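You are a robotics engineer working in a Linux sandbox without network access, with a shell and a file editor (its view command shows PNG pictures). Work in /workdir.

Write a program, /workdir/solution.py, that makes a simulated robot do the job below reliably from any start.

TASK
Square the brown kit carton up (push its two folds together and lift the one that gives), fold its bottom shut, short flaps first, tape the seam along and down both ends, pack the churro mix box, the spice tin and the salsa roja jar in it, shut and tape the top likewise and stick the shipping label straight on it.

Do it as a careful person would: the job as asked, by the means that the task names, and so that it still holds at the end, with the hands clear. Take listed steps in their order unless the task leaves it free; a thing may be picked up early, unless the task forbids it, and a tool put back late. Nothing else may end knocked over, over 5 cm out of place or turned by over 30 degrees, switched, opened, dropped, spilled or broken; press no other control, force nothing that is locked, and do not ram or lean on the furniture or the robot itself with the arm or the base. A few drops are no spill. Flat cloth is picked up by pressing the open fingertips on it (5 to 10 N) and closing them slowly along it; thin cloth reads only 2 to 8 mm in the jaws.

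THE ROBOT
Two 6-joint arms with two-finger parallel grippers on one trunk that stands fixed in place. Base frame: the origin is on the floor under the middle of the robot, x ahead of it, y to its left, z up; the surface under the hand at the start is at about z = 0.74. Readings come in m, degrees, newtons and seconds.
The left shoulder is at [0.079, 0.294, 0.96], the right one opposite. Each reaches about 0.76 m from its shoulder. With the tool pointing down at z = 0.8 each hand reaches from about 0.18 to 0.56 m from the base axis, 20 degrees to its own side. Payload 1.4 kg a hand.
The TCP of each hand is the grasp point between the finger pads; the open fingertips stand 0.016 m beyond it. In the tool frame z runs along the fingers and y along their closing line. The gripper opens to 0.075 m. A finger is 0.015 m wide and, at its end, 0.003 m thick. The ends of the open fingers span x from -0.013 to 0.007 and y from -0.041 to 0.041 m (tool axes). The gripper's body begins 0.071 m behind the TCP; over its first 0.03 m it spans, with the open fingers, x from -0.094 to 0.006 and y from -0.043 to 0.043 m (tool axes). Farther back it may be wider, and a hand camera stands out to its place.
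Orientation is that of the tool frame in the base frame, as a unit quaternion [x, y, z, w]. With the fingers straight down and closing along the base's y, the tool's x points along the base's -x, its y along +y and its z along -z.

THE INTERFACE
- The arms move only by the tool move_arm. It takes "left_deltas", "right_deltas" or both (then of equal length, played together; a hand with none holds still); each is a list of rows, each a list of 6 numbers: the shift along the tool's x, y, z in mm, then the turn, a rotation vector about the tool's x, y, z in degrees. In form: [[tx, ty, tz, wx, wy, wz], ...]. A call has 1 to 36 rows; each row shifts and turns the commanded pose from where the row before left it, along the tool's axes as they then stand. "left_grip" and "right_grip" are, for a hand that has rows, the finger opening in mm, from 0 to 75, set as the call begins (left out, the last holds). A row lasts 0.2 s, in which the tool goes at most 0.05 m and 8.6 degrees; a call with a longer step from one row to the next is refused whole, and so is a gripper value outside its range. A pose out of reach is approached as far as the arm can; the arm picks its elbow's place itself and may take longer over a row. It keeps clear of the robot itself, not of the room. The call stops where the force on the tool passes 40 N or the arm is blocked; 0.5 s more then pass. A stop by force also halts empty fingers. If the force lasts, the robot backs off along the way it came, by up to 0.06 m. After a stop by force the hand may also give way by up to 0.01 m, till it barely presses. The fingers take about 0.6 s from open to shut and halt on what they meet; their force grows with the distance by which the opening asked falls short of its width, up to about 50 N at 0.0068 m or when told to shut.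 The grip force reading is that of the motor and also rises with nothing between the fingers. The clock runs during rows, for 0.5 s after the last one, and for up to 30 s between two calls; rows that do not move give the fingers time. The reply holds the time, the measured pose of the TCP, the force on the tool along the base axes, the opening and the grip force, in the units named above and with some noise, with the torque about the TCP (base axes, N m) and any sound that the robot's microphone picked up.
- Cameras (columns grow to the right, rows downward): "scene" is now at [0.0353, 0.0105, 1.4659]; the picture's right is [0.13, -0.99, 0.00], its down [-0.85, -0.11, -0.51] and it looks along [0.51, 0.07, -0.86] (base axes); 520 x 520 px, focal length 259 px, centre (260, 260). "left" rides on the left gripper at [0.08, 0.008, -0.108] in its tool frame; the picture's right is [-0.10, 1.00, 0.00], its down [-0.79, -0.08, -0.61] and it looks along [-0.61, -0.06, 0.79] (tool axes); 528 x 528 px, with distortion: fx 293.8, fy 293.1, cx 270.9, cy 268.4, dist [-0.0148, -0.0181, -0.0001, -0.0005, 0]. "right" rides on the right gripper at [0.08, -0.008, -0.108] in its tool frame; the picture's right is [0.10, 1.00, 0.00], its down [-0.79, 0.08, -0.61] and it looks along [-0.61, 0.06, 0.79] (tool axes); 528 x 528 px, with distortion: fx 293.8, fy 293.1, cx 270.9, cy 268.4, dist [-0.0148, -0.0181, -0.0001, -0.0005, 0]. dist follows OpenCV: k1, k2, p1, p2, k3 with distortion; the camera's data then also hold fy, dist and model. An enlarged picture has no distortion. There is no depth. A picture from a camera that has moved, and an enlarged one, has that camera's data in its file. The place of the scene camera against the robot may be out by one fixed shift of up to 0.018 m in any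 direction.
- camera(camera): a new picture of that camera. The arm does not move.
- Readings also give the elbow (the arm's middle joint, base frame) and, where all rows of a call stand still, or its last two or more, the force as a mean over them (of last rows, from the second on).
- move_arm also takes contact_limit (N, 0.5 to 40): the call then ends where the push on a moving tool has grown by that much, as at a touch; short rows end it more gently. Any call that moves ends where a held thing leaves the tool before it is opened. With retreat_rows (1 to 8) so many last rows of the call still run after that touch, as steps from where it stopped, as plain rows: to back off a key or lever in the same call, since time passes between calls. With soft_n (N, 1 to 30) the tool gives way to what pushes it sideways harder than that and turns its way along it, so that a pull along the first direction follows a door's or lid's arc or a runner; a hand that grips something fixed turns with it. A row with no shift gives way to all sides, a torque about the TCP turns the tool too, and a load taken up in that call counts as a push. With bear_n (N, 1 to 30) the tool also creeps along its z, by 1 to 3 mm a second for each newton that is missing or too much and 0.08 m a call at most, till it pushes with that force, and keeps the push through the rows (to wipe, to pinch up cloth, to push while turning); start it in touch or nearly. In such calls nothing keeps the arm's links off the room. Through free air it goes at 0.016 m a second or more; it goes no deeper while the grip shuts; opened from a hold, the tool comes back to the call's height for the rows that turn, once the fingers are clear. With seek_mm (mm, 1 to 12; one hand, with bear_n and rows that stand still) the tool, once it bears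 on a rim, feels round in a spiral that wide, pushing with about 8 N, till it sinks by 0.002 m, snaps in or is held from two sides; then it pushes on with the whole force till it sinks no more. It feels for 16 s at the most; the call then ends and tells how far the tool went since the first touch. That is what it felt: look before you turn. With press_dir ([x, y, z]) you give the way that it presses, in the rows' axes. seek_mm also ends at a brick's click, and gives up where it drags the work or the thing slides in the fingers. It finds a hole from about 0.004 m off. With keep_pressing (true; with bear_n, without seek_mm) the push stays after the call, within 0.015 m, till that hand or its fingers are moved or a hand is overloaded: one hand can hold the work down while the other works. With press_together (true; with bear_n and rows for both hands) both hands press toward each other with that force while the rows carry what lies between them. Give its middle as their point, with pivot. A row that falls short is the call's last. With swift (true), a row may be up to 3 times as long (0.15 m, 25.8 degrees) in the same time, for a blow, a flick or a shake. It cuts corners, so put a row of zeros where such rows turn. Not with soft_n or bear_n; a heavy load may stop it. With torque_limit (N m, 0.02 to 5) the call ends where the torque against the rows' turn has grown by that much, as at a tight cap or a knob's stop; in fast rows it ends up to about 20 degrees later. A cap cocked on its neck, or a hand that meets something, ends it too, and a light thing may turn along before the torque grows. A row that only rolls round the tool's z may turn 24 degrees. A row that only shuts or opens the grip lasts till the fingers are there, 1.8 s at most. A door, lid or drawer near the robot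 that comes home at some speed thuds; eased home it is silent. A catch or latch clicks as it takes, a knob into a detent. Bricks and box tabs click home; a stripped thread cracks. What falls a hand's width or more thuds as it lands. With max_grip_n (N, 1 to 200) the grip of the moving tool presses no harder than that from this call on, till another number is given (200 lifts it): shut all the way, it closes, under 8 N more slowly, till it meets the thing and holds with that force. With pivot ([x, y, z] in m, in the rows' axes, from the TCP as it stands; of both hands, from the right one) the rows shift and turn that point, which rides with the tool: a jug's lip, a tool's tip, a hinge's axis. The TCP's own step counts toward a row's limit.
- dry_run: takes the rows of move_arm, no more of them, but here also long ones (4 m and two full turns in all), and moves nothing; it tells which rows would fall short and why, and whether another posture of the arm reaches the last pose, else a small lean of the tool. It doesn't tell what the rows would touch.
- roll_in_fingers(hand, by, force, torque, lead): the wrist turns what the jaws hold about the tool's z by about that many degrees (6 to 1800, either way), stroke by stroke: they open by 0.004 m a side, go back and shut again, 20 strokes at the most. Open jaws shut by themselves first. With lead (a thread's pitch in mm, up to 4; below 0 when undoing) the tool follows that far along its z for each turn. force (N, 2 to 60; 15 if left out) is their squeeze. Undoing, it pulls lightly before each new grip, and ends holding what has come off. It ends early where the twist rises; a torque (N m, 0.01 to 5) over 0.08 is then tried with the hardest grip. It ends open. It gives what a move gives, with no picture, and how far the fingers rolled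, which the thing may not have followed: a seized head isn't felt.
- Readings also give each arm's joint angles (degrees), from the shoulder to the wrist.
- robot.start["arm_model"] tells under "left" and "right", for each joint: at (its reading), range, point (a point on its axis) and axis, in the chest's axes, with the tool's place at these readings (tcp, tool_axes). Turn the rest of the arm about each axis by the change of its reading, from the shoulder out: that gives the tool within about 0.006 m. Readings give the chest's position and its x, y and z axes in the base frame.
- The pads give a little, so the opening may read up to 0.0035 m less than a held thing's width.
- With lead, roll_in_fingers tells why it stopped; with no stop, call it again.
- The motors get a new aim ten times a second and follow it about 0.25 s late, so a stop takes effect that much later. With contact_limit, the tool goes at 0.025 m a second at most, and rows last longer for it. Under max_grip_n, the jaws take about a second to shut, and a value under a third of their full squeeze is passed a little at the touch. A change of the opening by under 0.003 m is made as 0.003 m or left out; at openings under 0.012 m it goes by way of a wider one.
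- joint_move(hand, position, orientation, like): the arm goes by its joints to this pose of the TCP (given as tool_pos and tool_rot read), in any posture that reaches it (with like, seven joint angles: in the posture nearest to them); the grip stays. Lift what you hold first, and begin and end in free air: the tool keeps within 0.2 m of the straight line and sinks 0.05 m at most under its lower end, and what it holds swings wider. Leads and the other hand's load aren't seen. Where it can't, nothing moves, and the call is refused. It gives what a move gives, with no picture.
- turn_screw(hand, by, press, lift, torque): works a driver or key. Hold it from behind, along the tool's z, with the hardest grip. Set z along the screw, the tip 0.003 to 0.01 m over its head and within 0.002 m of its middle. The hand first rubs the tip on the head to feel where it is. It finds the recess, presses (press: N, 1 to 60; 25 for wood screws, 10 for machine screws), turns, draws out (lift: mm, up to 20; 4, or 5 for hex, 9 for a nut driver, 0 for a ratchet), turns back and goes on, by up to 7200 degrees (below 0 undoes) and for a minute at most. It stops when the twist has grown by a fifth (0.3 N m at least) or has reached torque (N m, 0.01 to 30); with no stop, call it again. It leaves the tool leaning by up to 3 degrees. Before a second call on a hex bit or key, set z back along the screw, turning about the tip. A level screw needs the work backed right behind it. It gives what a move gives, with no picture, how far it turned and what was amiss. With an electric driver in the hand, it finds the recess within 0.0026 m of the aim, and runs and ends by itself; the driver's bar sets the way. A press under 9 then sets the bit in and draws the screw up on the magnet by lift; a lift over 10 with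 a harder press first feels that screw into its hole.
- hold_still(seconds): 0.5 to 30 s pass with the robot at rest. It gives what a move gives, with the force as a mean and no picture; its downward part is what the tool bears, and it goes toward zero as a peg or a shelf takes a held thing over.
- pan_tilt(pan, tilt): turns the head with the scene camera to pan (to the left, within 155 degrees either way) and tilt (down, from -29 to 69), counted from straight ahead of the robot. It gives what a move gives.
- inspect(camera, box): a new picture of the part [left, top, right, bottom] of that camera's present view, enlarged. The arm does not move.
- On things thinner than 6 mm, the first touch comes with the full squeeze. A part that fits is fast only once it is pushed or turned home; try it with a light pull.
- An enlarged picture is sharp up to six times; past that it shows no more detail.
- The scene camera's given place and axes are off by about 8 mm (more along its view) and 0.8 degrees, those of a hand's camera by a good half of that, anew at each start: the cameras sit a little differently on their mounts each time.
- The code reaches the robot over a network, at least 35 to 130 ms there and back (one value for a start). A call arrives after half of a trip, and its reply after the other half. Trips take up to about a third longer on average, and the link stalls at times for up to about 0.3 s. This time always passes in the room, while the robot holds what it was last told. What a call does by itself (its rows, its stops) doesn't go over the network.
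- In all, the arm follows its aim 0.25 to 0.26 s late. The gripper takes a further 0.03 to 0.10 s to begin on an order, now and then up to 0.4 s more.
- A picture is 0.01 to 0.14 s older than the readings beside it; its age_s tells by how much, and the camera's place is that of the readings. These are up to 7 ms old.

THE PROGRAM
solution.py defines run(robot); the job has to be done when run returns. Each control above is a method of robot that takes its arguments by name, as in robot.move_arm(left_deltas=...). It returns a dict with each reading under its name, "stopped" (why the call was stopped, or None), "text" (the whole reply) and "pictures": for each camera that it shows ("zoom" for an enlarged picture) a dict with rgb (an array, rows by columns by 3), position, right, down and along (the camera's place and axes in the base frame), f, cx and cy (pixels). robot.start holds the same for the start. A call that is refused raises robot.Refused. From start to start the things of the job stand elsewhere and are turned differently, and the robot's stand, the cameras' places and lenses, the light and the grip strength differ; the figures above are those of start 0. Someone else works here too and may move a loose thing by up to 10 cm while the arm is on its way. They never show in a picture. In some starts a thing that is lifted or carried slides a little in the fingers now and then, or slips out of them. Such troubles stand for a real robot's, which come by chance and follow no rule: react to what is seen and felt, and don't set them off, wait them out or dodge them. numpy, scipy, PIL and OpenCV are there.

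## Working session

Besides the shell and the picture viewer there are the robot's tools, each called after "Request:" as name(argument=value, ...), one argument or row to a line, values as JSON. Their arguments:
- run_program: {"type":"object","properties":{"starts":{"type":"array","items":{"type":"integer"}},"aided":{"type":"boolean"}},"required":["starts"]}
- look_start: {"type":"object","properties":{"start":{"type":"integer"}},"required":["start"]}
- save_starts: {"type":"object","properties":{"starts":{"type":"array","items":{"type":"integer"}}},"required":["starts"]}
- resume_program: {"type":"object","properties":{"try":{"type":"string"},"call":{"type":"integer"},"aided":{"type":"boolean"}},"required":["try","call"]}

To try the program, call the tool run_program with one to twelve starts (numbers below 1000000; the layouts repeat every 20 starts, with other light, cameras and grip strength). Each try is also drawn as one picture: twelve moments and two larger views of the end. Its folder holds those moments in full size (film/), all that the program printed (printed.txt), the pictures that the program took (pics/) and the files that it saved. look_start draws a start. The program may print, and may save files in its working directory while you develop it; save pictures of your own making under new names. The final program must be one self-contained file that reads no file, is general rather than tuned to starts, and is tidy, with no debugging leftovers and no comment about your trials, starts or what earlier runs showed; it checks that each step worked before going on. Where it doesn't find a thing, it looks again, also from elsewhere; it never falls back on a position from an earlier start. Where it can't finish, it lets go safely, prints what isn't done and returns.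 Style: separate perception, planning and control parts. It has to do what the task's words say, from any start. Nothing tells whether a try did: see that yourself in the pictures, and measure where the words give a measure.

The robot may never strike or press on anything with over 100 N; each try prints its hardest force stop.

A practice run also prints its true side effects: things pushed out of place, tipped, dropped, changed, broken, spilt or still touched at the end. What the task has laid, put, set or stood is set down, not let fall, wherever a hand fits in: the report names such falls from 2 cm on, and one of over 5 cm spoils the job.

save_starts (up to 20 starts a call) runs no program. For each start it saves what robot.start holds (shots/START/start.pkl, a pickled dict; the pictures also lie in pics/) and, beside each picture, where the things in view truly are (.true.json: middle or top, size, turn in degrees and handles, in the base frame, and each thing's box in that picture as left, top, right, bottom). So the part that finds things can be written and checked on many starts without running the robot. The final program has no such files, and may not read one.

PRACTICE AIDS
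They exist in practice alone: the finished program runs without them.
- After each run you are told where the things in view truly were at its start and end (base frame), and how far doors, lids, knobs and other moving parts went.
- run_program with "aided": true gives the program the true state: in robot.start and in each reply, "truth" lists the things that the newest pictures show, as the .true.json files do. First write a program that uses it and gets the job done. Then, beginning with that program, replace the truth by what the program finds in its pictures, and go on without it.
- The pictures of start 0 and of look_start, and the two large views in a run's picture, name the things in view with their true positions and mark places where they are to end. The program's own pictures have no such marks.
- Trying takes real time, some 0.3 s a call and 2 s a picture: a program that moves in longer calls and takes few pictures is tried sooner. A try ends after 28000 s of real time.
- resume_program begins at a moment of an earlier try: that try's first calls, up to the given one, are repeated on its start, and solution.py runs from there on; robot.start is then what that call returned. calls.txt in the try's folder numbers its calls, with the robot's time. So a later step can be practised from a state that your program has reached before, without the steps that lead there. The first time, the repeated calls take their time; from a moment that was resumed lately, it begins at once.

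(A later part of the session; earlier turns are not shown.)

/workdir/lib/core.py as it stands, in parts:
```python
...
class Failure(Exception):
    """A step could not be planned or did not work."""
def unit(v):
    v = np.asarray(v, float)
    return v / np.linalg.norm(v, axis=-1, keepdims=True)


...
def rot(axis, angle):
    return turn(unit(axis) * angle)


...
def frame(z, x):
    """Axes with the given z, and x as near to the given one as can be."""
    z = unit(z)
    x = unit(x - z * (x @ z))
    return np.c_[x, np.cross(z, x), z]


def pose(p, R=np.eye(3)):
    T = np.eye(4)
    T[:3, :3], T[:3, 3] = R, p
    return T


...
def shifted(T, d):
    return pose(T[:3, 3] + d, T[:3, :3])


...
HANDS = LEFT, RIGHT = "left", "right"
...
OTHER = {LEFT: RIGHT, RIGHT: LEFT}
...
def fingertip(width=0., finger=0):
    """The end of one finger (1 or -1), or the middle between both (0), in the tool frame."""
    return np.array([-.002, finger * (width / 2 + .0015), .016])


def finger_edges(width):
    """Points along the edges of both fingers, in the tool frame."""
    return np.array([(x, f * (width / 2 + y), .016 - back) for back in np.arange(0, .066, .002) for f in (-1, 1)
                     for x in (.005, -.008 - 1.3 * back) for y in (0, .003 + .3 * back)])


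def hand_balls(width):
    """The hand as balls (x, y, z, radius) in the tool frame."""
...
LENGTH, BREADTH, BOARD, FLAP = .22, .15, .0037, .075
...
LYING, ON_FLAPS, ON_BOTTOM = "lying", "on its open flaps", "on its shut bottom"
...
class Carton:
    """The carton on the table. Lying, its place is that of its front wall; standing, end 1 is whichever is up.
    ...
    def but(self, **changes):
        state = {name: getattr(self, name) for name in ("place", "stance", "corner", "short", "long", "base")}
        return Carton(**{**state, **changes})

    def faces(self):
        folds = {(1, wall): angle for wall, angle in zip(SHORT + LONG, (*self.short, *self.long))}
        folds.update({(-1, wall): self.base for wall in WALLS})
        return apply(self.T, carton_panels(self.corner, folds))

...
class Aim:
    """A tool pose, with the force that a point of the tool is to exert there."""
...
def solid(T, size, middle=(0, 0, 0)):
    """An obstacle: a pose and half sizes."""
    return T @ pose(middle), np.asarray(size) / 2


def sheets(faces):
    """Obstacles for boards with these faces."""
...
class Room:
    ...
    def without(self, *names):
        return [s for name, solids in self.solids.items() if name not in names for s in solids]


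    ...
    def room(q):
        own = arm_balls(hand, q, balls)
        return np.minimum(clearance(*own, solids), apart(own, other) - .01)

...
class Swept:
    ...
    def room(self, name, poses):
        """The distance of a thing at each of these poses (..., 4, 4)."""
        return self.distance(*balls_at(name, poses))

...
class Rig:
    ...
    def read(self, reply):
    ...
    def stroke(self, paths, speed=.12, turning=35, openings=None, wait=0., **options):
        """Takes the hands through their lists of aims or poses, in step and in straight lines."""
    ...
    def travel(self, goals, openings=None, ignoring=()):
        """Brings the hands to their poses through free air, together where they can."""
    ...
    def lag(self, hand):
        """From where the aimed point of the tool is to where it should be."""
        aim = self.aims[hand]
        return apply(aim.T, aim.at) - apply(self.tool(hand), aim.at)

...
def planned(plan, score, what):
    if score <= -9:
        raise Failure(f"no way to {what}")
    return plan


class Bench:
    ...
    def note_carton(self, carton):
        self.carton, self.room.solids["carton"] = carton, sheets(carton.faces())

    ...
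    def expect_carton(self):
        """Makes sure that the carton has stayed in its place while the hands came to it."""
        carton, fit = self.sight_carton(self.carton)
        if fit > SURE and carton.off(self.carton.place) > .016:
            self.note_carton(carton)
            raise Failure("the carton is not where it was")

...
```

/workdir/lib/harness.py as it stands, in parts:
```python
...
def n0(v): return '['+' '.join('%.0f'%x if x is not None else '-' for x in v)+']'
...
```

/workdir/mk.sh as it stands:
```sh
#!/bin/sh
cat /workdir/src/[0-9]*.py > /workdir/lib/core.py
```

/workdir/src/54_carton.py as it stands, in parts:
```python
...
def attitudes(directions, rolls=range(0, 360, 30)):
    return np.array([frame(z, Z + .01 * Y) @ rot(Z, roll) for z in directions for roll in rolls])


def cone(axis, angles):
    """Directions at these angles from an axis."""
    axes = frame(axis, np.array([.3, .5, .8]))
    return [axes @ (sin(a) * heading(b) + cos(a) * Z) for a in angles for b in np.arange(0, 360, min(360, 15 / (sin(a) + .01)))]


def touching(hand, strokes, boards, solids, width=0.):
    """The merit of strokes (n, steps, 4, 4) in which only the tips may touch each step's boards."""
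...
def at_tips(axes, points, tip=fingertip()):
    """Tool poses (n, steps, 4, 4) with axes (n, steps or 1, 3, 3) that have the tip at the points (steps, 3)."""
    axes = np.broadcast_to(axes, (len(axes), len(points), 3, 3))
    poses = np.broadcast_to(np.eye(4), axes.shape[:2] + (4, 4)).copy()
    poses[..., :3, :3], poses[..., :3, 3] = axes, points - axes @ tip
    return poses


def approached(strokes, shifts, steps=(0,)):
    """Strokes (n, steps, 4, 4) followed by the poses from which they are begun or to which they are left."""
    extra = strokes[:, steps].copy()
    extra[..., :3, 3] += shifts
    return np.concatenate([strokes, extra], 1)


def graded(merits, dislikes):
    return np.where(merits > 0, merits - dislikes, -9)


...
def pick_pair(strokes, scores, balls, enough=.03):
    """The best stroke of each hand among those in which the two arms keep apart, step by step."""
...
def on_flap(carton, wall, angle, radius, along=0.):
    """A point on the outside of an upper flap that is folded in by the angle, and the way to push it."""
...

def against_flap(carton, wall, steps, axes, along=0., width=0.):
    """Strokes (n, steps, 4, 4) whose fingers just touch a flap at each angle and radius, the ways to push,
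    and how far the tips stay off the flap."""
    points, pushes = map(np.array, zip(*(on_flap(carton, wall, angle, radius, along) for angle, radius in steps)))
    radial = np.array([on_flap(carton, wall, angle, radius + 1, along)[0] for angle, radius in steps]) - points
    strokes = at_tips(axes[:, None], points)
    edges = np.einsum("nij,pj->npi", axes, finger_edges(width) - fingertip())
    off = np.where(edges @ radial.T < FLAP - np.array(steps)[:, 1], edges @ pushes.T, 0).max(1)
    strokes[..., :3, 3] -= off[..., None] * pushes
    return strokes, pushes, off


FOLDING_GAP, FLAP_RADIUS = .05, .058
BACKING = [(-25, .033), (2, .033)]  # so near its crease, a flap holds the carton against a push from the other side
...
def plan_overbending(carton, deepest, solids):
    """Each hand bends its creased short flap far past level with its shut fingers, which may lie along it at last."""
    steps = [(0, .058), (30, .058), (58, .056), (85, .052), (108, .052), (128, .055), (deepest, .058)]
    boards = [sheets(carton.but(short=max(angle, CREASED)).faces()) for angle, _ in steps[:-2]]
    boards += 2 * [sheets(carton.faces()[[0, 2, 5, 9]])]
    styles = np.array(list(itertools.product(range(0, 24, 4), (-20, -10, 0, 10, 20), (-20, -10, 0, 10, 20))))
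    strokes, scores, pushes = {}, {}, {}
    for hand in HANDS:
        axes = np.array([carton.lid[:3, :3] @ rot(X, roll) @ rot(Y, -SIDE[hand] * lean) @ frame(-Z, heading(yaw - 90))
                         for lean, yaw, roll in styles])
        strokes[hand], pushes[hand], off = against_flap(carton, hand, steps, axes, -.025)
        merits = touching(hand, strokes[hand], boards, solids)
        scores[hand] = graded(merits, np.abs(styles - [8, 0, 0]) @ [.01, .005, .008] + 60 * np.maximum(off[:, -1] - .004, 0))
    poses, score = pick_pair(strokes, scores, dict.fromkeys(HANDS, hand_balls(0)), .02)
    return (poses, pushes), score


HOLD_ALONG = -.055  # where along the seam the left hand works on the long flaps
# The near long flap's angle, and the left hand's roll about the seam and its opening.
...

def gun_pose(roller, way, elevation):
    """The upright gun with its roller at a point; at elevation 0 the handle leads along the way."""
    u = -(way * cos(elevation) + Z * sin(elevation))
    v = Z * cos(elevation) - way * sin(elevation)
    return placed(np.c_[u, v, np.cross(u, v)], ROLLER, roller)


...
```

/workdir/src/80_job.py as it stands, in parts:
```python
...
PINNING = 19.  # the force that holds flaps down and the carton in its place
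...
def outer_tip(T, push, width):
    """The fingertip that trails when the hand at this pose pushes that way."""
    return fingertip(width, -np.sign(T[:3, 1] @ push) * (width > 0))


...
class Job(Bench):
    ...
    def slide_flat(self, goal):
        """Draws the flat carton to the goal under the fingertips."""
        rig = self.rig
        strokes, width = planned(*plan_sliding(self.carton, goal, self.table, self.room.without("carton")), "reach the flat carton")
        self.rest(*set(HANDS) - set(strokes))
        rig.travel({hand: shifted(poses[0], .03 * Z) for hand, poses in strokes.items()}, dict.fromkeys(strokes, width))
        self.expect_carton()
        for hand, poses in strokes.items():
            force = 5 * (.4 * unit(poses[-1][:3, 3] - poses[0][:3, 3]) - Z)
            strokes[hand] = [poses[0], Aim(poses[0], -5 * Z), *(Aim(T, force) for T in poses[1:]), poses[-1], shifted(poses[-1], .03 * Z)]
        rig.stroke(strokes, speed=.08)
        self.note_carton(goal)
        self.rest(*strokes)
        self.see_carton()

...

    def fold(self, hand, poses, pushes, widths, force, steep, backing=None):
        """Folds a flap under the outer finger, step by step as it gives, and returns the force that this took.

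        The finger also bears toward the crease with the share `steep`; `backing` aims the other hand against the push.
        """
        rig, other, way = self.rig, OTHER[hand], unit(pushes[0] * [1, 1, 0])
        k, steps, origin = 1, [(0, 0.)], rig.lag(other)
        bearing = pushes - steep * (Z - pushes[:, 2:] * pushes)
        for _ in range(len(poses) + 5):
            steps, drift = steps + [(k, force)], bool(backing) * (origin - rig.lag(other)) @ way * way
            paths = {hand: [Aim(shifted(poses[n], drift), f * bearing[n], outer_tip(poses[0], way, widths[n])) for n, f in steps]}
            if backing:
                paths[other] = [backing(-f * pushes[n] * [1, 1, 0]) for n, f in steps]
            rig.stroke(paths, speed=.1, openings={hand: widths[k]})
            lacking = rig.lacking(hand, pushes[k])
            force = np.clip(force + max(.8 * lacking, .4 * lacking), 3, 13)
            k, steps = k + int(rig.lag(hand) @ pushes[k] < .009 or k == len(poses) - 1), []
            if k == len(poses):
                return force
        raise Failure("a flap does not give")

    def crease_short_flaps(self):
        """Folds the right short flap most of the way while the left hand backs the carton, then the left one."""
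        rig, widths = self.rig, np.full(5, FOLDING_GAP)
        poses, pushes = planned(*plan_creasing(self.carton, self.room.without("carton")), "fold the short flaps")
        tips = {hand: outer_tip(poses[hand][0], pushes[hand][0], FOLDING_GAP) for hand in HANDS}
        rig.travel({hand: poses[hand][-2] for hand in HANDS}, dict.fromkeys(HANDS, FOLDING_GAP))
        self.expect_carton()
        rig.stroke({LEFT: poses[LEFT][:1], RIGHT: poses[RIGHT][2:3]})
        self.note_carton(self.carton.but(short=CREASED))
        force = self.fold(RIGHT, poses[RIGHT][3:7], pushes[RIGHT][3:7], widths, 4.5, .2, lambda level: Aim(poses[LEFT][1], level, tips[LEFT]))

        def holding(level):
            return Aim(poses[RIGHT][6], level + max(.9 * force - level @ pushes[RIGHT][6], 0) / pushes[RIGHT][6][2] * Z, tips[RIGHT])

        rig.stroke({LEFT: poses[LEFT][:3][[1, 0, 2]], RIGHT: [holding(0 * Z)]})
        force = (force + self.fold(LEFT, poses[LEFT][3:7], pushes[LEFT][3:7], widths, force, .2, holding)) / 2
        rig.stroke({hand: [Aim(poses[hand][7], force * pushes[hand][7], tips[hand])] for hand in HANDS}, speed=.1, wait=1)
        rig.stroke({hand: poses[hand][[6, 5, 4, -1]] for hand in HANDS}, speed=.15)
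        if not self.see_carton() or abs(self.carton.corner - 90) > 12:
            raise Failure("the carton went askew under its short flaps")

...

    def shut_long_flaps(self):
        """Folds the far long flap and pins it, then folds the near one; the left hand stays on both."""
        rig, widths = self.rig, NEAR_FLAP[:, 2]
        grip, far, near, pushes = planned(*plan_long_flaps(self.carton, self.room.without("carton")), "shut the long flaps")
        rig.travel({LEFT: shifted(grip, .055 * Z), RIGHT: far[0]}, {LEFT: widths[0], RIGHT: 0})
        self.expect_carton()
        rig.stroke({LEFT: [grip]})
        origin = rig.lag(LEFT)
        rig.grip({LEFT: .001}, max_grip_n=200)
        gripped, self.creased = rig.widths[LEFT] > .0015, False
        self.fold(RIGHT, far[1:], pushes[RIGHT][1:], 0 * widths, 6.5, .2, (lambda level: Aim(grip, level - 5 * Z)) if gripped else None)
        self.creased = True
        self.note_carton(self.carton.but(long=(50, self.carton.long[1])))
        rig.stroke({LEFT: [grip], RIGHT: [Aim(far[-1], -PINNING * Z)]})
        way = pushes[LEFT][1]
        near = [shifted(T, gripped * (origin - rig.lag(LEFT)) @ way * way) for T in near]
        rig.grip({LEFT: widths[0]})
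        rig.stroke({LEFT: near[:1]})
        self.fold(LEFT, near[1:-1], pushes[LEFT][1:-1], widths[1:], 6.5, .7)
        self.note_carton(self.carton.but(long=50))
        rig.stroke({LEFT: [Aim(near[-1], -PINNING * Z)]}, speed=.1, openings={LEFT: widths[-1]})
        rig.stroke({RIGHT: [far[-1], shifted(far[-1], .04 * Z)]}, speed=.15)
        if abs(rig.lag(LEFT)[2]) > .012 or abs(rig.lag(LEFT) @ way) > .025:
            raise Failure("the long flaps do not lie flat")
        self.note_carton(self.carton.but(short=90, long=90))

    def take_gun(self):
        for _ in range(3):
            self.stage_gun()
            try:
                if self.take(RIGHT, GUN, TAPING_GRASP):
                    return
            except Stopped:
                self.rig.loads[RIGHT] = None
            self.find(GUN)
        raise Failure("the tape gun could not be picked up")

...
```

```bash
cd /workdir; for s in 16 0 1 3 5 6 8 10 12 13; do echo "== $s"; grep -E "FAIL|DONE [1-9]|stopped move|Error" runs/048_start$s/log.txt | cut -c1-140 | head -9; done
```

```text
== 16
[52 86s] DONE 1 squaring the carton
[63 106s] DONE 2 standing it bottom up
  !stopped move_arm stopped in row 1 (right hand): the held thing left the tool; the commanded pose is now the measured one
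[70 116s] FAIL move_gun/carry/put/travel stopped in row 1 (right hand): the held thing left the tool; the commanded pose is now the measured
[149 214s] FAIL _run_code/whole/seal/shut_long_flaps the long flaps do not lie flat
[188 268s] FAIL _run_code/whole/seal/shut_long_flaps the long flaps do not lie flat
  !stopped move_arm stopped in row 6 (left hand): the held thing left the tool; the commanded pose is now the measured one
[224 315s] FAIL _run_code/whole/seal/shut_long_flaps the long flaps do not lie flat
  !stopped move_arm stopped in row 6 (left hand): the held thing left the tool; the commanded pose is now the measured one
== 0
[75 119s] DONE 1 squaring the carton
[86 139s] DONE 2 standing it bottom up
[141 209s] FAIL whole/seal/shut_long_flaps/expect_carton the carton is not where it was
[166 242s] FAIL _run_code/whole/seal/shut_long_flaps the long flaps do not lie flat
  !stopped move_arm stopped in row 5 (left hand): the held thing left the tool; the commanded pose is now the measured one
[193 277s] FAIL _run_code/whole/seal/shut_long_flaps the long flaps do not lie flat
[228 324s] FAIL _run_code/whole/seal/shut_long_flaps the long flaps do not lie flat
== 1
[74 126s] DONE 1 squaring the carton
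[85 146s] DONE 2 standing it bottom up
[159 242s] FAIL _run_code/whole/seal/shut_long_flaps the long flaps do not lie flat
  !stopped move_arm stopped in row 5 (left hand): the held thing left the tool; the commanded pose is now the measured one
[185 278s] FAIL _run_code/whole/seal/shut_long_flaps the long flaps do not lie flat
[245 356s] FAIL _run_code/whole/seal/tape the tape did not take on the right wall
[285 411s] FAIL _run_code/whole/seal/shut_long_flaps the long flaps do not lie flat
== 3
[70 117s] DONE 1 squaring the carton
[81 143s] DONE 2 standing it bottom up
  !stopped move_arm stopped in row 5 (left hand): the held thing left the tool; the commanded pose is now the measured one
[155 236s] FAIL _run_code/whole/seal/shut_long_flaps the long flaps do not lie flat
[188 274s] FAIL whole/seal/shut_long_flaps/fold a flap does not give
[195 288s] FAIL seal/fold_short_flaps/overbend_short_flaps/planned no way to fold the short flaps
[200 304s] FAIL seal/fold_short_flaps/overbend_short_flaps/planned no way to fold the short flaps
[223 330s] FAIL _run_code/whole/return_gun/carry the tape gun could not be picked up
== 5
[80 125s] DONE 1 squaring the carton
[93 147s] DONE 2 standing it bottom up
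[97 153s] FAIL carry/take/stroke/command a pose is out of the right arm's reach
[99 155s] FAIL recover/let_go/put/travel a pose is out of the right arm's reach
[100 157s] FAIL recover/let_go/put/travel a pose is out of the right arm's reach
[101 158s] FAIL recover/let_go/put/travel a pose is out of the right arm's reach
[102 158s] FAIL whole/let_go/put/travel a pose is out of the right arm's reach
== 6
[62 102s] DONE 1 squaring the carton
[73 120s] DONE 2 standing it bottom up
[102 156s] FAIL whole/seal/fold_short_flaps/crease_short_flaps the carton went askew under its short flaps
[104 157s] FAIL fold_short_flaps/shift/turn/planned no way to turn the carton
[133 205s] FAIL whole/seal/fold_short_flaps/crease_short_flaps the carton went askew under its short flaps
[162 245s] FAIL whole/seal/fold_short_flaps/crease_short_flaps the carton went askew under its short flaps
== 8
[83 128s] FAIL _run_module_as_main/_run_code/whole/square_up the flat carton does not come to its place
[113 182s] FAIL _run_module_as_main/_run_code/whole/square_up the flat carton does not come to its place
[127 208s] DONE 1 squaring the carton
[138 235s] DONE 2 standing it bottom up
[210 326s] FAIL _run_code/whole/seal/shut_long_flaps the long flaps do not lie flat
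  !stopped move_arm stopped in row 3 (left hand): the held thing left the tool; the commanded pose is now the measured one
[247 370s] FAIL _run_code/whole/seal/shut_long_flaps the long flaps do not lie flat
[282 412s] FAIL _run_code/whole/seal/shut_long_flaps the long flaps do not lie flat
[318 455s] FAIL _run_code/whole/seal/shut_long_flaps the long flaps do not lie flat
== 10
[52 88s] DONE 1 squaring the carton
[52 88s] FAIL roll_up/shift/lead/planned no way to take the carton by a flap
[57 96s] FAIL roll_up/shift/lead/planned no way to take the carton by a flap
[59 99s] FAIL roll_up/shift/lead/planned no way to take the carton by a flap
[61 102s] FAIL roll_up/shift/lead/planned no way to take the carton by a flap
== 12
[75 121s] DONE 1 squaring the carton
[88 143s] FAIL whole/stand_up/roll_up/lead the carton did not follow the hand
[91 144s] DONE 2 standing it bottom up
[130 205s] FAIL _run_code/whole/seal/fold_short_flaps the short flaps do not stay down
[146 232s] FAIL _run_code/whole/seal/fold_short_flaps the short flaps do not stay down
[162 260s] FAIL _run_code/whole/seal/fold_short_flaps the short flaps do not stay down
[178 287s] FAIL _run_code/whole/seal/fold_short_flaps the short flaps do not stay down
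== 13
[59 98s] DONE 1 squaring the carton
[70 123s] DONE 2 standing it bottom up
[99 162s] FAIL whole/seal/fold_short_flaps/crease_short_flaps the carton went askew under its short flaps
  !stopped move_arm stopped in row 2 (left hand): the force on the tool passed its limit at 40 N (the readings are from after the stop); the
[110 187s] FAIL seal/fold_short_flaps/overbend_short_flaps/stroke stopped in row 2 (left hand): the force on the tool passed its limit at 40
[144 251s] FAIL whole/seal/shift/lead the carton did not follow the hand
[167 290s] FAIL _run_code/whole/seal/shut_long_flaps the long flaps do not lie flat
```

```bash
cd /workdir && grep -E "shut_long" runs/048_start16/trace.txt | head -22 | cut -c1-175 | sed 's/shut_long_flaps/slf/'
```

```text
128 191s seal/slf/travel L lag[0 -1 -4] F[2 1 0] w60 R lag[-0 -2 6] F[1 -7 -3] w0 | [384 -177 866] -83 90 c88 [-0 89 -1 87]  
132 193s seal/slf/stroke L lag[1 -2 2] F[1 2 2] w60 | [384 -177 866] -83 90 c88 [-0 89 -1 87]  
133 195s seal/slf/grip L lag[0 -1 0] F[0 -0 1] w2 | [383 -177 867] -84 90 c88 [-0 89 -1 87]  
134 196s slf/fold/stroke R lag[2 -13 -12] F[0 9 4] w0 L lag[-2 1 -2] F[-1 -5 4] w2 | [381 -177 866] -85 90 c87 [0 89 32 87]  
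135 197s slf/fold/stroke R lag[3 -1 -5] F[0 10 3] w0 L lag[-2 -4 -2] F[-4 -8 3] w2 | [377 -178 866] -85 89 c87 [2 89 34 87]  
136 198s slf/fold/stroke R lag[4 10 2] F[0 9 5] w0 L lag[-1 -10 -3] F[-2 -2 6] w2 | [371 -178 866] -86 89 c87 [3 89 37 87]  
137 199s slf/fold/stroke R lag[5 18 16] F[-1 8 9] w0 L lag[-1 -16 -4] F[-2 -4 5] w2 | [364 -179 865] -86 88 c88 [4 89 39 87]  
138 200s slf/fold/stroke R lag[7 16 11] F[-2 4 8] w0 L lag[-2 -20 -6] F[-3 -6 3] w2 | [358 -179 863] -88 88 c88 [5 89 41 87]  
139 201s slf/fold/stroke R lag[8 -5 -9] F[-0 3 6] w0 L lag[-2 -17 -6] F[-2 -2 8] w3 | [360 -179 863] -88 89 c87 [4 89 74 88]  
140 202s slf/fold/stroke R lag[11 -28 -31] F[-0 1 1] w0 L lag[0 -10 -3] F[-4 -3 3] w2 | [375 -178 865] -86 87 c87 [3 89 38 87]  
141 203s seal/slf/stroke L lag[1 -4 1] F[5 3 -1] w2 R lag[14 -44 -41] F[-1 -4 10] w0 | [379 -179 866] -86 90 c87 [-1 91 41 87]  
142 204s seal/slf/grip L lag[1 -4 -0] F[-1 -1 -1] w60 | [381 -180 866] -86 90 c88 [-5 93 44 87]  
143 206s seal/slf/stroke L lag[0 -2 -2] F[3 2 2] w60 | [381 -180 866] -86 90 c88 [-5 93 44 87]  
144 207s slf/fold/stroke L lag[-13 -8 -29] F[-2 -5 -1] w61 | [388 -179 866] -89 90 c90 [-7 93 44 87]  
145 208s slf/fold/stroke L lag[-17 -21 -37] F[-2 -5 2] w61 | [389 -179 866] -90 90 c90 [-8 93 44 87]  
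146 209s slf/fold/stroke L lag[-17 -32 -35] F[-3 -7 3] w58 | [390 -179 866] -91 90 c91 [-7 93 43 90]  
147 211s slf/fold/stroke L lag[-12 -36 -21] F[-4 -7 5] w52 | [393 -181 866] -93 90 c92 [-5 92 39 104]  
148 213s seal/slf/stroke L lag[-9 -43 -16] F[-2 -6 22] w43 | [394 -181 866] -94 90 c92 [0 92 35 119]  
149 214s seal/slf/stroke R lag[3 -1 -2] F[-1 -4 -2] w0 | [400 -181 866] -94 90 c92 [1 89 35 123]  
168 246s seal/slf/travel L lag[-1 -4 -0] F[-5 -3 -2] w60 R lag[-1 -2 3] F[0 -3 -0] w0 | [384 -183 866] -83 90 c87 [-0 89 35 87]  
172 248s seal/slf/stroke L lag[1 -3 2] F[0 -0 2] w60 | [384 -183 866] -83 90 c87 [-0 89 35 87]  
173 250s seal/slf/grip L lag[0 -3 0] F[0 0 1] w2 | [384 -183 866] -84 90 c87 [-0 89 35 87]  
```

```bash
cd /workdir && for s in 8 0 1; do echo == $s; grep -E "shut_long" runs/048_start$s/trace.txt | grep -v travel | awk -v s=$s 'NR>=2 && NR<=19' | sed -E 's/[a-z_]*\/?shut_long_flaps\///; s/\/stroke//; s/ [0-9]+s / /' | cut -c1-135; done
```

```text
== 8
195 grip L lag[1 -1 -1] F[1 1 0] w2 | [354 -170 866] -83 90 c88 [-0 88 -1 93]  
196 fold R lag[1 -8 -9] F[0 11 3] w0 L lag[-0 1 -2] F[5 -1 7] w3 | [353 -170 866] -83 89 c88 [1 88 21 93]  
197 fold R lag[4 1 -4] F[0 7 4] w0 L lag[-1 -4 -3] F[-2 -6 5] w3 | [346 -171 866] -84 89 c88 [2 88 23 93]  
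198 fold R lag[5 14 2] F[0 10 6] w0 L lag[-0 -8 -3] F[-1 -5 4] w3 | [342 -171 866] -85 90 c87 [2 88 27 93]  
199 fold R lag[4 13 -1] F[0 8 6] w0 L lag[-0 -7 -3] F[-1 -5 4] w3 | [342 -171 866] -85 90 c87 [2 88 33 93]  
200 fold R lag[5 11 -0] F[-1 4 7] w0 L lag[0 -8 -3] F[-3 -4 5] w3 | [342 -171 866] -85 90 c87 [2 89 58 93]  
201 fold R lag[6 11 -3] F[0 4 5] w0 L lag[-0 -10 -3] F[-6 -5 2] w3 | [341 -171 866] -85 90 c88 [2 90 89 93]  
202 stroke L lag[1 -10 -2] F[-6 -5 -1] w2 R lag[8 3 -7] F[-0 1 14] w0 | [341 -171 866] -85 90 c87 [2 90 90 93]  
203 grip L lag[1 -11 -2] F[-1 -0 0] w60 | [341 -171 866] -85 90 c87 [2 90 90 93]  
204 stroke L lag[3 2 -1] F[-2 -1 -1] w60 | [341 -171 866] -85 90 c87 [2 90 90 93]  
205 fold L lag[-3 -2 -8] F[0 -6 4] w60 | [349 -171 866] -85 90 c87 [10 90 90 93]  
206 fold L lag[-4 -20 -13] F[-3 -9 3] w60 | [350 -170 866] -85 90 c87 [9 90 90 93]  
207 fold L lag[-8 -36 -22] F[1 -4 4] w58 | [352 -170 866] -85 90 c87 [6 90 90 93]  
208 fold L lag[-12 -47 -23] F[-1 -7 6] w52 | [353 -170 866] -85 90 c87 [2 90 90 98]  
209 stroke L lag[-13 -51 -18] F[-0 -4 20] w44 | [354 -169 866] -86 90 c87 [7 90 90 118]  
210 stroke R lag[2 1 -2] F[-1 -4 -3] w0 | [362 -168 866] -84 90 c87 [7 90 54 122]  
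232 stroke L lag[-3 -0 -10] F[0 0 -0] w60 | [355 -173 866] -80 90 c89 [-1 88 53 93]  
233 grip L lag[-4 -0 -11] F[-1 -0 0] w2 | [358 -172 867] -81 90 c89 [-0 88 53 93]  
== 0
151 grip L lag[-1 2 -3] F[1 0 -1] w3 | [348 -171 866] -82 90 c88 [-0 87 -1 92]  
152 fold R lag[-1 -7 -8] F[1 13 4] w0 L lag[-3 6 -4] F[-0 -5 5] w3 | [346 -171 866] -83 89 c88 [1 87 22 92]  
153 fold R lag[1 2 -4] F[0 8 5] w0 L lag[-3 1 -4] F[4 -2 5] w3 | [341 -172 866] -84 89 c88 [1 87 24 92]  
154 fold R lag[1 15 2] F[-1 8 6] w0 L lag[-3 -3 -4] F[-2 -3 4] w3 | [336 -173 866] -84 90 c88 [2 87 28 92]  
155 fold R lag[1 14 -1] F[-1 4 4] w0 L lag[-3 -3 -4] F[-1 -4 3] w3 | [336 -173 866] -84 90 c88 [2 88 33 92]  
156 fold R lag[2 13 1] F[-0 8 6] w0 L lag[-3 -4 -5] F[2 -3 8] w3 | [336 -173 866] -84 90 c88 [2 89 56 92]  
157 fold R lag[3 13 -3] F[-0 3 5] w0 L lag[-3 -6 -5] F[-0 -1 4] w3 | [336 -173 866] -84 90 c88 [2 90 90 92]  
158 stroke L lag[-2 -6 -3] F[4 2 2] w3 R lag[3 6 -5] F[-1 1 16] w0 | [336 -173 866] -84 90 c88 [1 90 90 92]  
159 grip L lag[-1 -0 -2] F[1 1 -0] w60 | [336 -173 866] -84 90 c88 [1 90 90 92]  
160 stroke L lag[0 2 -0] F[4 2 1] w60 | [336 -173 866] -84 90 c88 [1 90 90 92]  
161 fold L lag[-7 0 -14] F[-3 -8 2] w61 | [344 -172 866] -84 90 c88 [8 90 90 92]  
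162 fold L lag[-9 -17 -17] F[4 -4 4] w61 | [345 -172 866] -84 90 c88 [7 90 90 92]  
163 fold L lag[-10 -32 -20] F[3 -3 4] w58 | [346 -172 866] -84 90 c88 [5 90 90 92]  
164 fold L lag[-12 -42 -19] F[-1 -7 4] w53 | [348 -171 866] -84 90 c88 [2 90 90 98]  
165 stroke L lag[-15 -46 -18] F[-2 -5 19] w43 | [349 -171 866] -85 90 c88 [7 90 90 125]  
166 stroke R lag[-2 -1 -3] F[1 -2 -2] w0 | [349 -171 866] -85 90 c88 [7 89 57 125]  
178 stroke L lag[-1 1 3] F[4 4 2] w60 | [358 -169 866] -84 90 c88 [2 88 53 92]  
179 grip L lag[-1 1 1] F[-0 -1 -0] w3 | [356 -169 866] -84 89 c88 [-0 88 53 92]  
== 1
142 grip L lag[-1 -2 -2] F[1 1 0] w2 | [354 -169 867] -82 90 c88 [-0 91 0 88]  
143 fold R lag[-0 -10 -10] F[0 8 3] w0 L lag[-3 1 -4] F[-3 -7 3] w2 | [353 -169 867] -83 90 c88 [-0 91 21 88]  
144 fold R lag[1 1 -5] F[-0 10 4] w0 L lag[-3 -2 -4] F[-5 -8 1] w2 | [349 -169 866] -84 90 c88 [0 91 23 88]  
145 fold R lag[2 12 2] F[1 8 6] w0 L lag[-2 -6 -3] F[2 -2 6] w2 | [346 -170 866] -84 90 c88 [1 91 27 88]  
146 fold R lag[2 13 1] F[-0 7 6] w0 L lag[-3 -6 -4] F[-4 -8 2] w2 | [345 -170 866] -84 90 c88 [1 91 29 88]  
147 fold R lag[3 20 8] F[0 5 8] w0 L lag[-2 -7 -4] F[-0 -2 4] w2 | [345 -170 866] -84 90 c88 [1 91 38 88]  
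148 fold R lag[3 12 -2] F[-1 4 6] w0 L lag[-2 -6 -4] F[3 -2 6] w2 | [345 -170 866] -84 90 c88 [1 91 56 88]  
149 fold R lag[4 10 -5] F[-0 3 8] w0 L lag[-2 -9 -4] F[-1 -2 4] w2 | [344 -170 866] -84 90 c88 [1 91 90 90]  
150 stroke L lag[-1 -9 -2] F[6 3 2] w2 R lag[5 4 -8] F[-1 1 16] w0 | [344 -170 866] -84 90 c88 [1 91 90 90]  
151 grip L lag[-0 -3 -0] F[1 1 0] w60 | [344 -170 866] -84 90 c88 [1 91 90 90]  
152 stroke L lag[-1 0 -1] F[5 4 1] w60 | [344 -170 866] -84 90 c88 [1 91 90 90]  
153 fold L lag[-5 -2 -6] F[5 -4 4] w60 | [351 -169 866] -84 90 c88 [11 91 90 90]  
154 fold L lag[-7 -22 -11] F[-2 -7 4] w60 | [352 -169 866] -84 90 c88 [9 91 90 90]  
155 fold L lag[-10 -23 -20] F[-4 -10 5] w60 | [353 -169 866] -84 90 c88 [8 91 90 90]  
156 fold L lag[-14 -38 -25] F[3 -4 6] w58 | [354 -168 866] -84 90 c88 [5 91 90 90]  
157 fold L lag[-18 -46 -23] F[-2 -8 8] w52 | [356 -167 866] -85 90 c88 [3 91 90 102]  
158 stroke L lag[-16 -51 -12] F[1 -4 22] w43 | [357 -167 866] -85 90 c88 [5 91 90 107]  
159 stroke R lag[0 1 -2] F[-1 -4 -3] w0 | [363 -166 866] -83 90 c87 [5 91 54 108]  
```

```bash
cd /workdir
python - <<'E'
p='src/54_carton.py';s=open(p).read()
a=s.index('def against_flap');b=s.index('FOLDING_GAP, FLAP_RADIUS')
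s=s[:a]+'''def against_flap(carton, wall, steps, axes, along):
    """For shut fingers with axes (n, steps or 1, 3, 3) that just touch a flap at each angle and radius: the strokes, the flap's
    normals, how far the tips stay off it because its edge meets the fingers' side, and the ways in which they push."""
    points, normals = map(np.array, zip(*(on_flap(carton, wall, angle, radius, along) for angle, radius in steps)))
    radial = np.array([on_flap(carton, wall, angle, radius + 1, along)[0] for angle, radius in steps]) - points
    strokes = at_tips(axes, points)
    out, ahead = (np.einsum("nsij,si->nsj", strokes[..., :3, :3], axis) @ (finger_edges(0) - fingertip()).T for axis in (radial, normals))
    off, more = (np.where(out < reach - np.array(steps)[:, 1:], ahead, 0).max(-1) for reach in (FLAP, FLAP + .01))
    strokes[..., :3, 3] -= off[..., None] * normals
    return strokes, normals, off, unit(.01 * normals - (more - off)[..., None] * radial)


'''+s[b:]
s=s.replace("strokes[hand], pushes[hand], off = against_flap(carton, hand, steps, axes, -.025)","strokes[hand], pushes[hand], off, _ = against_flap(carton, hand, steps, axes[:, None], -.025)")
a=s.index('HOLD_ALONG = ');b=s.index('def gun_pose')
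s=s[:a]+'''ALONG_SEAM = {LEFT: -.055, RIGHT: .015}  # where each hand works on the long flaps
PLOUGHING = [(0, .06), (18, .055), (36, .05), (54, .048), (72, .05), (90, .052)]
GRIPPING_GAP, HOLDING_GAP = .06, .042  # of the left fingers round the near flap, and on both flaps


def ploughs(carton, hand, axes):
    """Strokes, with the poses to come from, in which the shut fingers' side bears steeply on a long flap's edge; and their pushes."""
    strokes, _, _, pushes = against_flap(carton, "back" if hand == LEFT else "front", PLOUGHING, axes, ALONG_SEAM[hand])
    return approached(strokes, -.025 * pushes[:, :1]), pushes


def plan_long_flaps(carton, solids):
    """The right hand ploughs the far flap down while the left grips the near one, and pins it while the left ploughs the near one
    down, twists on the spot and spreads its fingers over both."""
    R, count = carton.lid[:3, :3], len(PLOUGHING)

    def boards(far, near):
        return sheets(carton.but(short=90, long=np.minimum([far, near], 90)).faces())

    def awkward(pushes):
        return np.abs(np.degrees(np.arcsin(-pushes[:, :3, 2])) - 50).max(1) / 30

    pins = attitudes(cone(unit([-.5, .1, -1]), (0, 12, 24)), range(0, 360, 20))
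    axes = np.concatenate([R @ np.array([rot(X, roll * share) for share in (1, 1, 1, .7, .35, 0)]) @ pins[:, None] for roll in (0, 15, 30)])
    right, pushes = ploughs(carton, RIGHT, axes)
    usable = awkward(pushes) < .8
    right, pushes = right[usable], pushes[usable]
    merits = touching(RIGHT, right[:, [*range(count + 1), count - 1]],
                      [boards(angle + 25, 0) for angle, _ in PLOUGHING] + [boards(0, 0), boards(90, 25) + boards(90, 45) + boards(90, 65)], solids)
    scores = {RIGHT: graded(merits, awkward(pushes) + 1 + right[:, count - 1, 2, 2])}

    styles = np.array(list(itertools.product((20, 30, 40, 50), (-10, 0, 10, 20), (-60, -90), (0, 10, 20))))
    leans = np.array([rot(Y, -lean) @ frame(-Z, -X) for lean in styles[:, 0]])
    holds = np.array([rot(Z, yaw) for yaw in styles[:, 1]]) @ leans

    def twisted(share, least=0):
        return np.array([R @ rot(X, max(roll * share, least)) @ hold @ rot(Z, twist * share) for hold, (_, _, twist, roll) in zip(holds, styles)])[:, None]

    left, pushes = ploughs(carton, LEFT, twisted(1))
    grip, normal = on_flap(carton, "back", 0, .048, ALONG_SEAM[LEFT])
    spot = on_flap(carton, "back", *PLOUGHING[-1], ALONG_SEAM[LEFT])[0][None]
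    left = np.concatenate([left, at_tips(twisted(.5, 8), spot), at_tips(twisted(0, 8), spot),
                           *(at_tips(twisted(0, roll), spot, fingertip(HOLDING_GAP, -1)) for roll in (8, 0)),
                           approached(at_tips(R @ leans[:, None], grip[None] + BOARD / 2 * normal, 0 * Z), .055 * Z)], 1)
    merits = touching(LEFT, left, [boards(90, angle + 25) for angle, _ in PLOUGHING], solids)
    scores[LEFT] = graded(merits, awkward(pushes) + np.abs(styles[:, :2] - [25, 0]) @ [.01, .005])
    steps = {LEFT: [-2] * (count + 1) + [*range(count + 5)], RIGHT: [*range(count + 1)] + [count - 1] * (count + 5)}
    poses, score = pick_pair({LEFT: left[:, steps[LEFT]], RIGHT: right[:, steps[RIGHT]]}, scores,
                             {LEFT: hand_balls(HOLDING_GAP), RIGHT: hand_balls(0)}, .02)
    if poses is None:
        return None, score
    strokes = {LEFT: poses[LEFT][count + 1:-4], RIGHT: poses[RIGHT][:count + 1]}
    pushes = {hand: ploughs(carton, hand, strokes[hand][None, :count, :3, :3])[1][0] for hand in HANDS}
    return (poses[LEFT][0], strokes, pushes, poses[LEFT][-4:]), score


'''+s[b:]
open(p,'w').write(s)

p='src/80_job.py';s=open(p).read()
a=s.index('    def fold(self');b=s.index('    def crease_short_flaps')
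s=s[:a]+'''    def fold(self, hand, poses, pushes, force, backing=None):
        """Folds a flap step by step as it gives, and returns the force that this took; `backing` aims the other hand against that."""
        rig, k, steps = self.rig, 1, [(0, 0.)]
        tip = outer_tip(poses[0], pushes[0], rig.openings[hand])
        for _ in range(len(poses) + 5):
            steps = steps + [(k, force)]
            paths = {hand: [Aim(poses[n], f * (pushes[n] - .15 * Z), tip) for n, f in steps]}
            if backing:
                paths[OTHER[hand]] = [backing(-f * pushes[n] * [1, 1, 0]) for n, f in steps]
            rig.stroke(paths, speed=.1)
            lacking = rig.lacking(hand, pushes[k])
            force = np.clip(force + max(.8 * lacking, .4 * lacking), 3, 14)
            k, steps = k + int(rig.lag(hand) @ pushes[k] < .009 or k == len(poses) - 1), []
            if k == len(poses):
                return force
        raise Failure("a flap does not give")

'''+s[b:]
s=s.replace("pushes[RIGHT][3:7], widths, 4.5, .2, lambda","pushes[RIGHT][3:7], 4.5, lambda").replace("pushes[LEFT][3:7], widths, force, .2, holding)","pushes[LEFT][3:7], force, holding)")
s=s.replace("rig, widths = self.rig, np.full(5, FOLDING_GAP)","rig = self.rig")
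a=s.index('    def shut_long_flaps');b=s.index('    def take_gun')
s=s[:a]+'''    def shut_long_flaps(self):
        """Folds the far long flap and pins it, then folds the near one; the left hand stays on both."""
        rig, across = self.rig, self.carton.lid[:3, 1]
        grip, poses, pushes, spreading = planned(*plan_long_flaps(self.carton, self.room.without("carton")), "shut the long flaps")
        *far, above = poses[RIGHT]
        rig.travel({LEFT: shifted(grip, .055 * Z), RIGHT: above}, {LEFT: GRIPPING_GAP, RIGHT: 0})
        self.expect_carton()
        rig.stroke({LEFT: [grip]})
        origin = rig.lag(LEFT)
        rig.grip({LEFT: .001}, max_grip_n=200)
        gripped, self.creased = rig.widths[LEFT] > .0015, False
        self.fold(RIGHT, far, pushes[RIGHT], 6.5, (lambda level: Aim(grip, level - 4 * Z)) if gripped else None)
        self.creased = True
        rig.stroke({LEFT: [grip], RIGHT: [Aim(far[-1], -PINNING * Z)]})
        drift = gripped * (origin - rig.lag(LEFT)) @ across * across
        self.note_carton(self.carton.but(place=self.carton.place + drift, long=(50, self.carton.long[1])))
        *near, above = [shifted(T, drift) for T in poses[LEFT]]
        rig.grip({LEFT: .03})
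        rig.stroke({LEFT: [shifted(grip, .055 * Z + drift)]}, speed=.15)
        rig.stroke({LEFT: [shifted(above, .03 * Z), above]}, speed=.2, turning=40, openings={LEFT: 0})
        self.fold(LEFT, near, pushes[LEFT], 6.5)
        self.note_carton(self.carton.but(long=50))
        spreading = [Aim(shifted(T, drift), -force * Z) for T, force in zip(spreading, (10, 11, 13, PINNING))]
        rig.stroke({LEFT: spreading[:2]})
        rig.stroke({LEFT: spreading[2:]}, openings={LEFT: HOLDING_GAP})
        rig.stroke({RIGHT: [far[-1], shifted(far[-1], .04 * Z)]}, speed=.15)
        if abs(rig.lag(LEFT)[2]) > .012 or abs(rig.lag(LEFT) @ across) > .022:
            raise Failure("the long flaps do not lie flat")
        self.note_carton(self.carton.but(short=90, long=90))

'''+s[b:]
open(p,'w').write(s)
E
./mk.sh; cat > /tmp/t1.py <<'E'
import sys;sys.path.insert(0,'/workdir/lib')
from harness import *
import time
solids=[solid(pose([.6,0,.7]),[.8,2,.08])]
for st in (ON_FLAPS,ON_BOTTOM):
  for x in (.425,.475):
    for yaw in (-92,-82,-74):
        c=Carton((x,-.165,yaw),st,short=88);t=time.time();p,s=plan_long_flaps(c,solids);R=c.lid[:3,:3]
        if not p: print(st[:9],x,yaw,s);continue
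        g,po,pu,sp=p;el=lambda h:n0(np.degrees(np.arcsin(-pu[h][:,2])))
        print(st[:9],x,yaw,'%.2f'%s,'Lz',n0(po[LEFT][0][:3,2]@R*100),el(LEFT),'Rz',n0(po[RIGHT][0][:3,2]@R*100),'x',n0(po[RIGHT][0][:3,0]@R*100),'pin',n0(po[RIGHT][5][:3,2]@R*100),el(RIGHT),'%.1fs'%(time.time()-t))
E
python /tmp/t1.py
```

```text
on its op 0.425 -92 0.78 Lz [77 22 -60] [52 50 49 54 72 90] Rz [-27 64 -72] x [-45 -75 -49] pin [-27 19 -94] [51 48 51 54 72 90] 0.6s
on its op 0.425 -82 0.78 Lz [77 22 -60] [52 50 49 54 72 90] Rz [-27 64 -72] x [-45 -75 -49] pin [-27 19 -94] [51 48 51 54 72 90] 0.5s
on its op 0.425 -74 0.78 Lz [77 22 -60] [52 50 49 54 72 90] Rz [-27 64 -72] x [-45 -75 -49] pin [-27 19 -94] [51 48 51 54 72 90] 0.5s
on its op 0.475 -92 0.78 Lz [77 22 -60] [52 50 49 54 72 90] Rz [-27 64 -72] x [-45 -75 -49] pin [-27 19 -94] [51 48 51 54 72 90] 0.4s
on its op 0.475 -82 0.78 Lz [77 22 -60] [52 50 49 54 72 90] Rz [-27 64 -72] x [-45 -75 -49] pin [-27 19 -94] [51 48 51 54 72 90] 0.4s
on its op 0.475 -74 0.78 Lz [77 22 -60] [52 50 49 54 72 90] Rz [-27 64 -72] x [-45 -75 -49] pin [-27 19 -94] [51 48 51 54 72 90] 0.4s
on its sh 0.425 -92 0.78 Lz [77 22 -60] [52 50 49 54 72 90] Rz [-27 64 -72] x [-45 -75 -49] pin [-27 19 -94] [51 48 51 54 72 90] 0.6s
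on its sh 0.425 -82 0.78 Lz [77 22 -60] [52 50 49 54 72 90] Rz [-27 64 -72] x [-45 -75 -49] pin [-27 19 -94] [51 48 51 54 72 90] 0.6s
on its sh 0.425 -74 0.78 Lz [77 22 -60] [52 50 49 54 72 90] Rz [-27 64 -72] x [-45 -75 -49] pin [-27 19 -94] [51 48 51 54 72 90] 0.6s
on its sh 0.475 -92 0.78 Lz [77 22 -60] [52 50 49 54 72 90] Rz [-27 64 -72] x [-45 -75 -49] pin [-27 19 -94] [51 48 51 54 72 90] 0.6s
on its sh 0.475 -82 0.78 Lz [77 22 -60] [52 50 49 54 72 90] Rz [-27 64 -72] x [-45 -75 -49] pin [-27 19 -94] [51 48 51 54 72 90] 0.6s
on its sh 0.475 -74 0.78 Lz [77 22 -60] [52 50 49 54 72 90] Rz [-27 64 -72] x [-45 -75 -49] pin [-27 19 -94] [51 48 51 54 72 90] 0.5s
```

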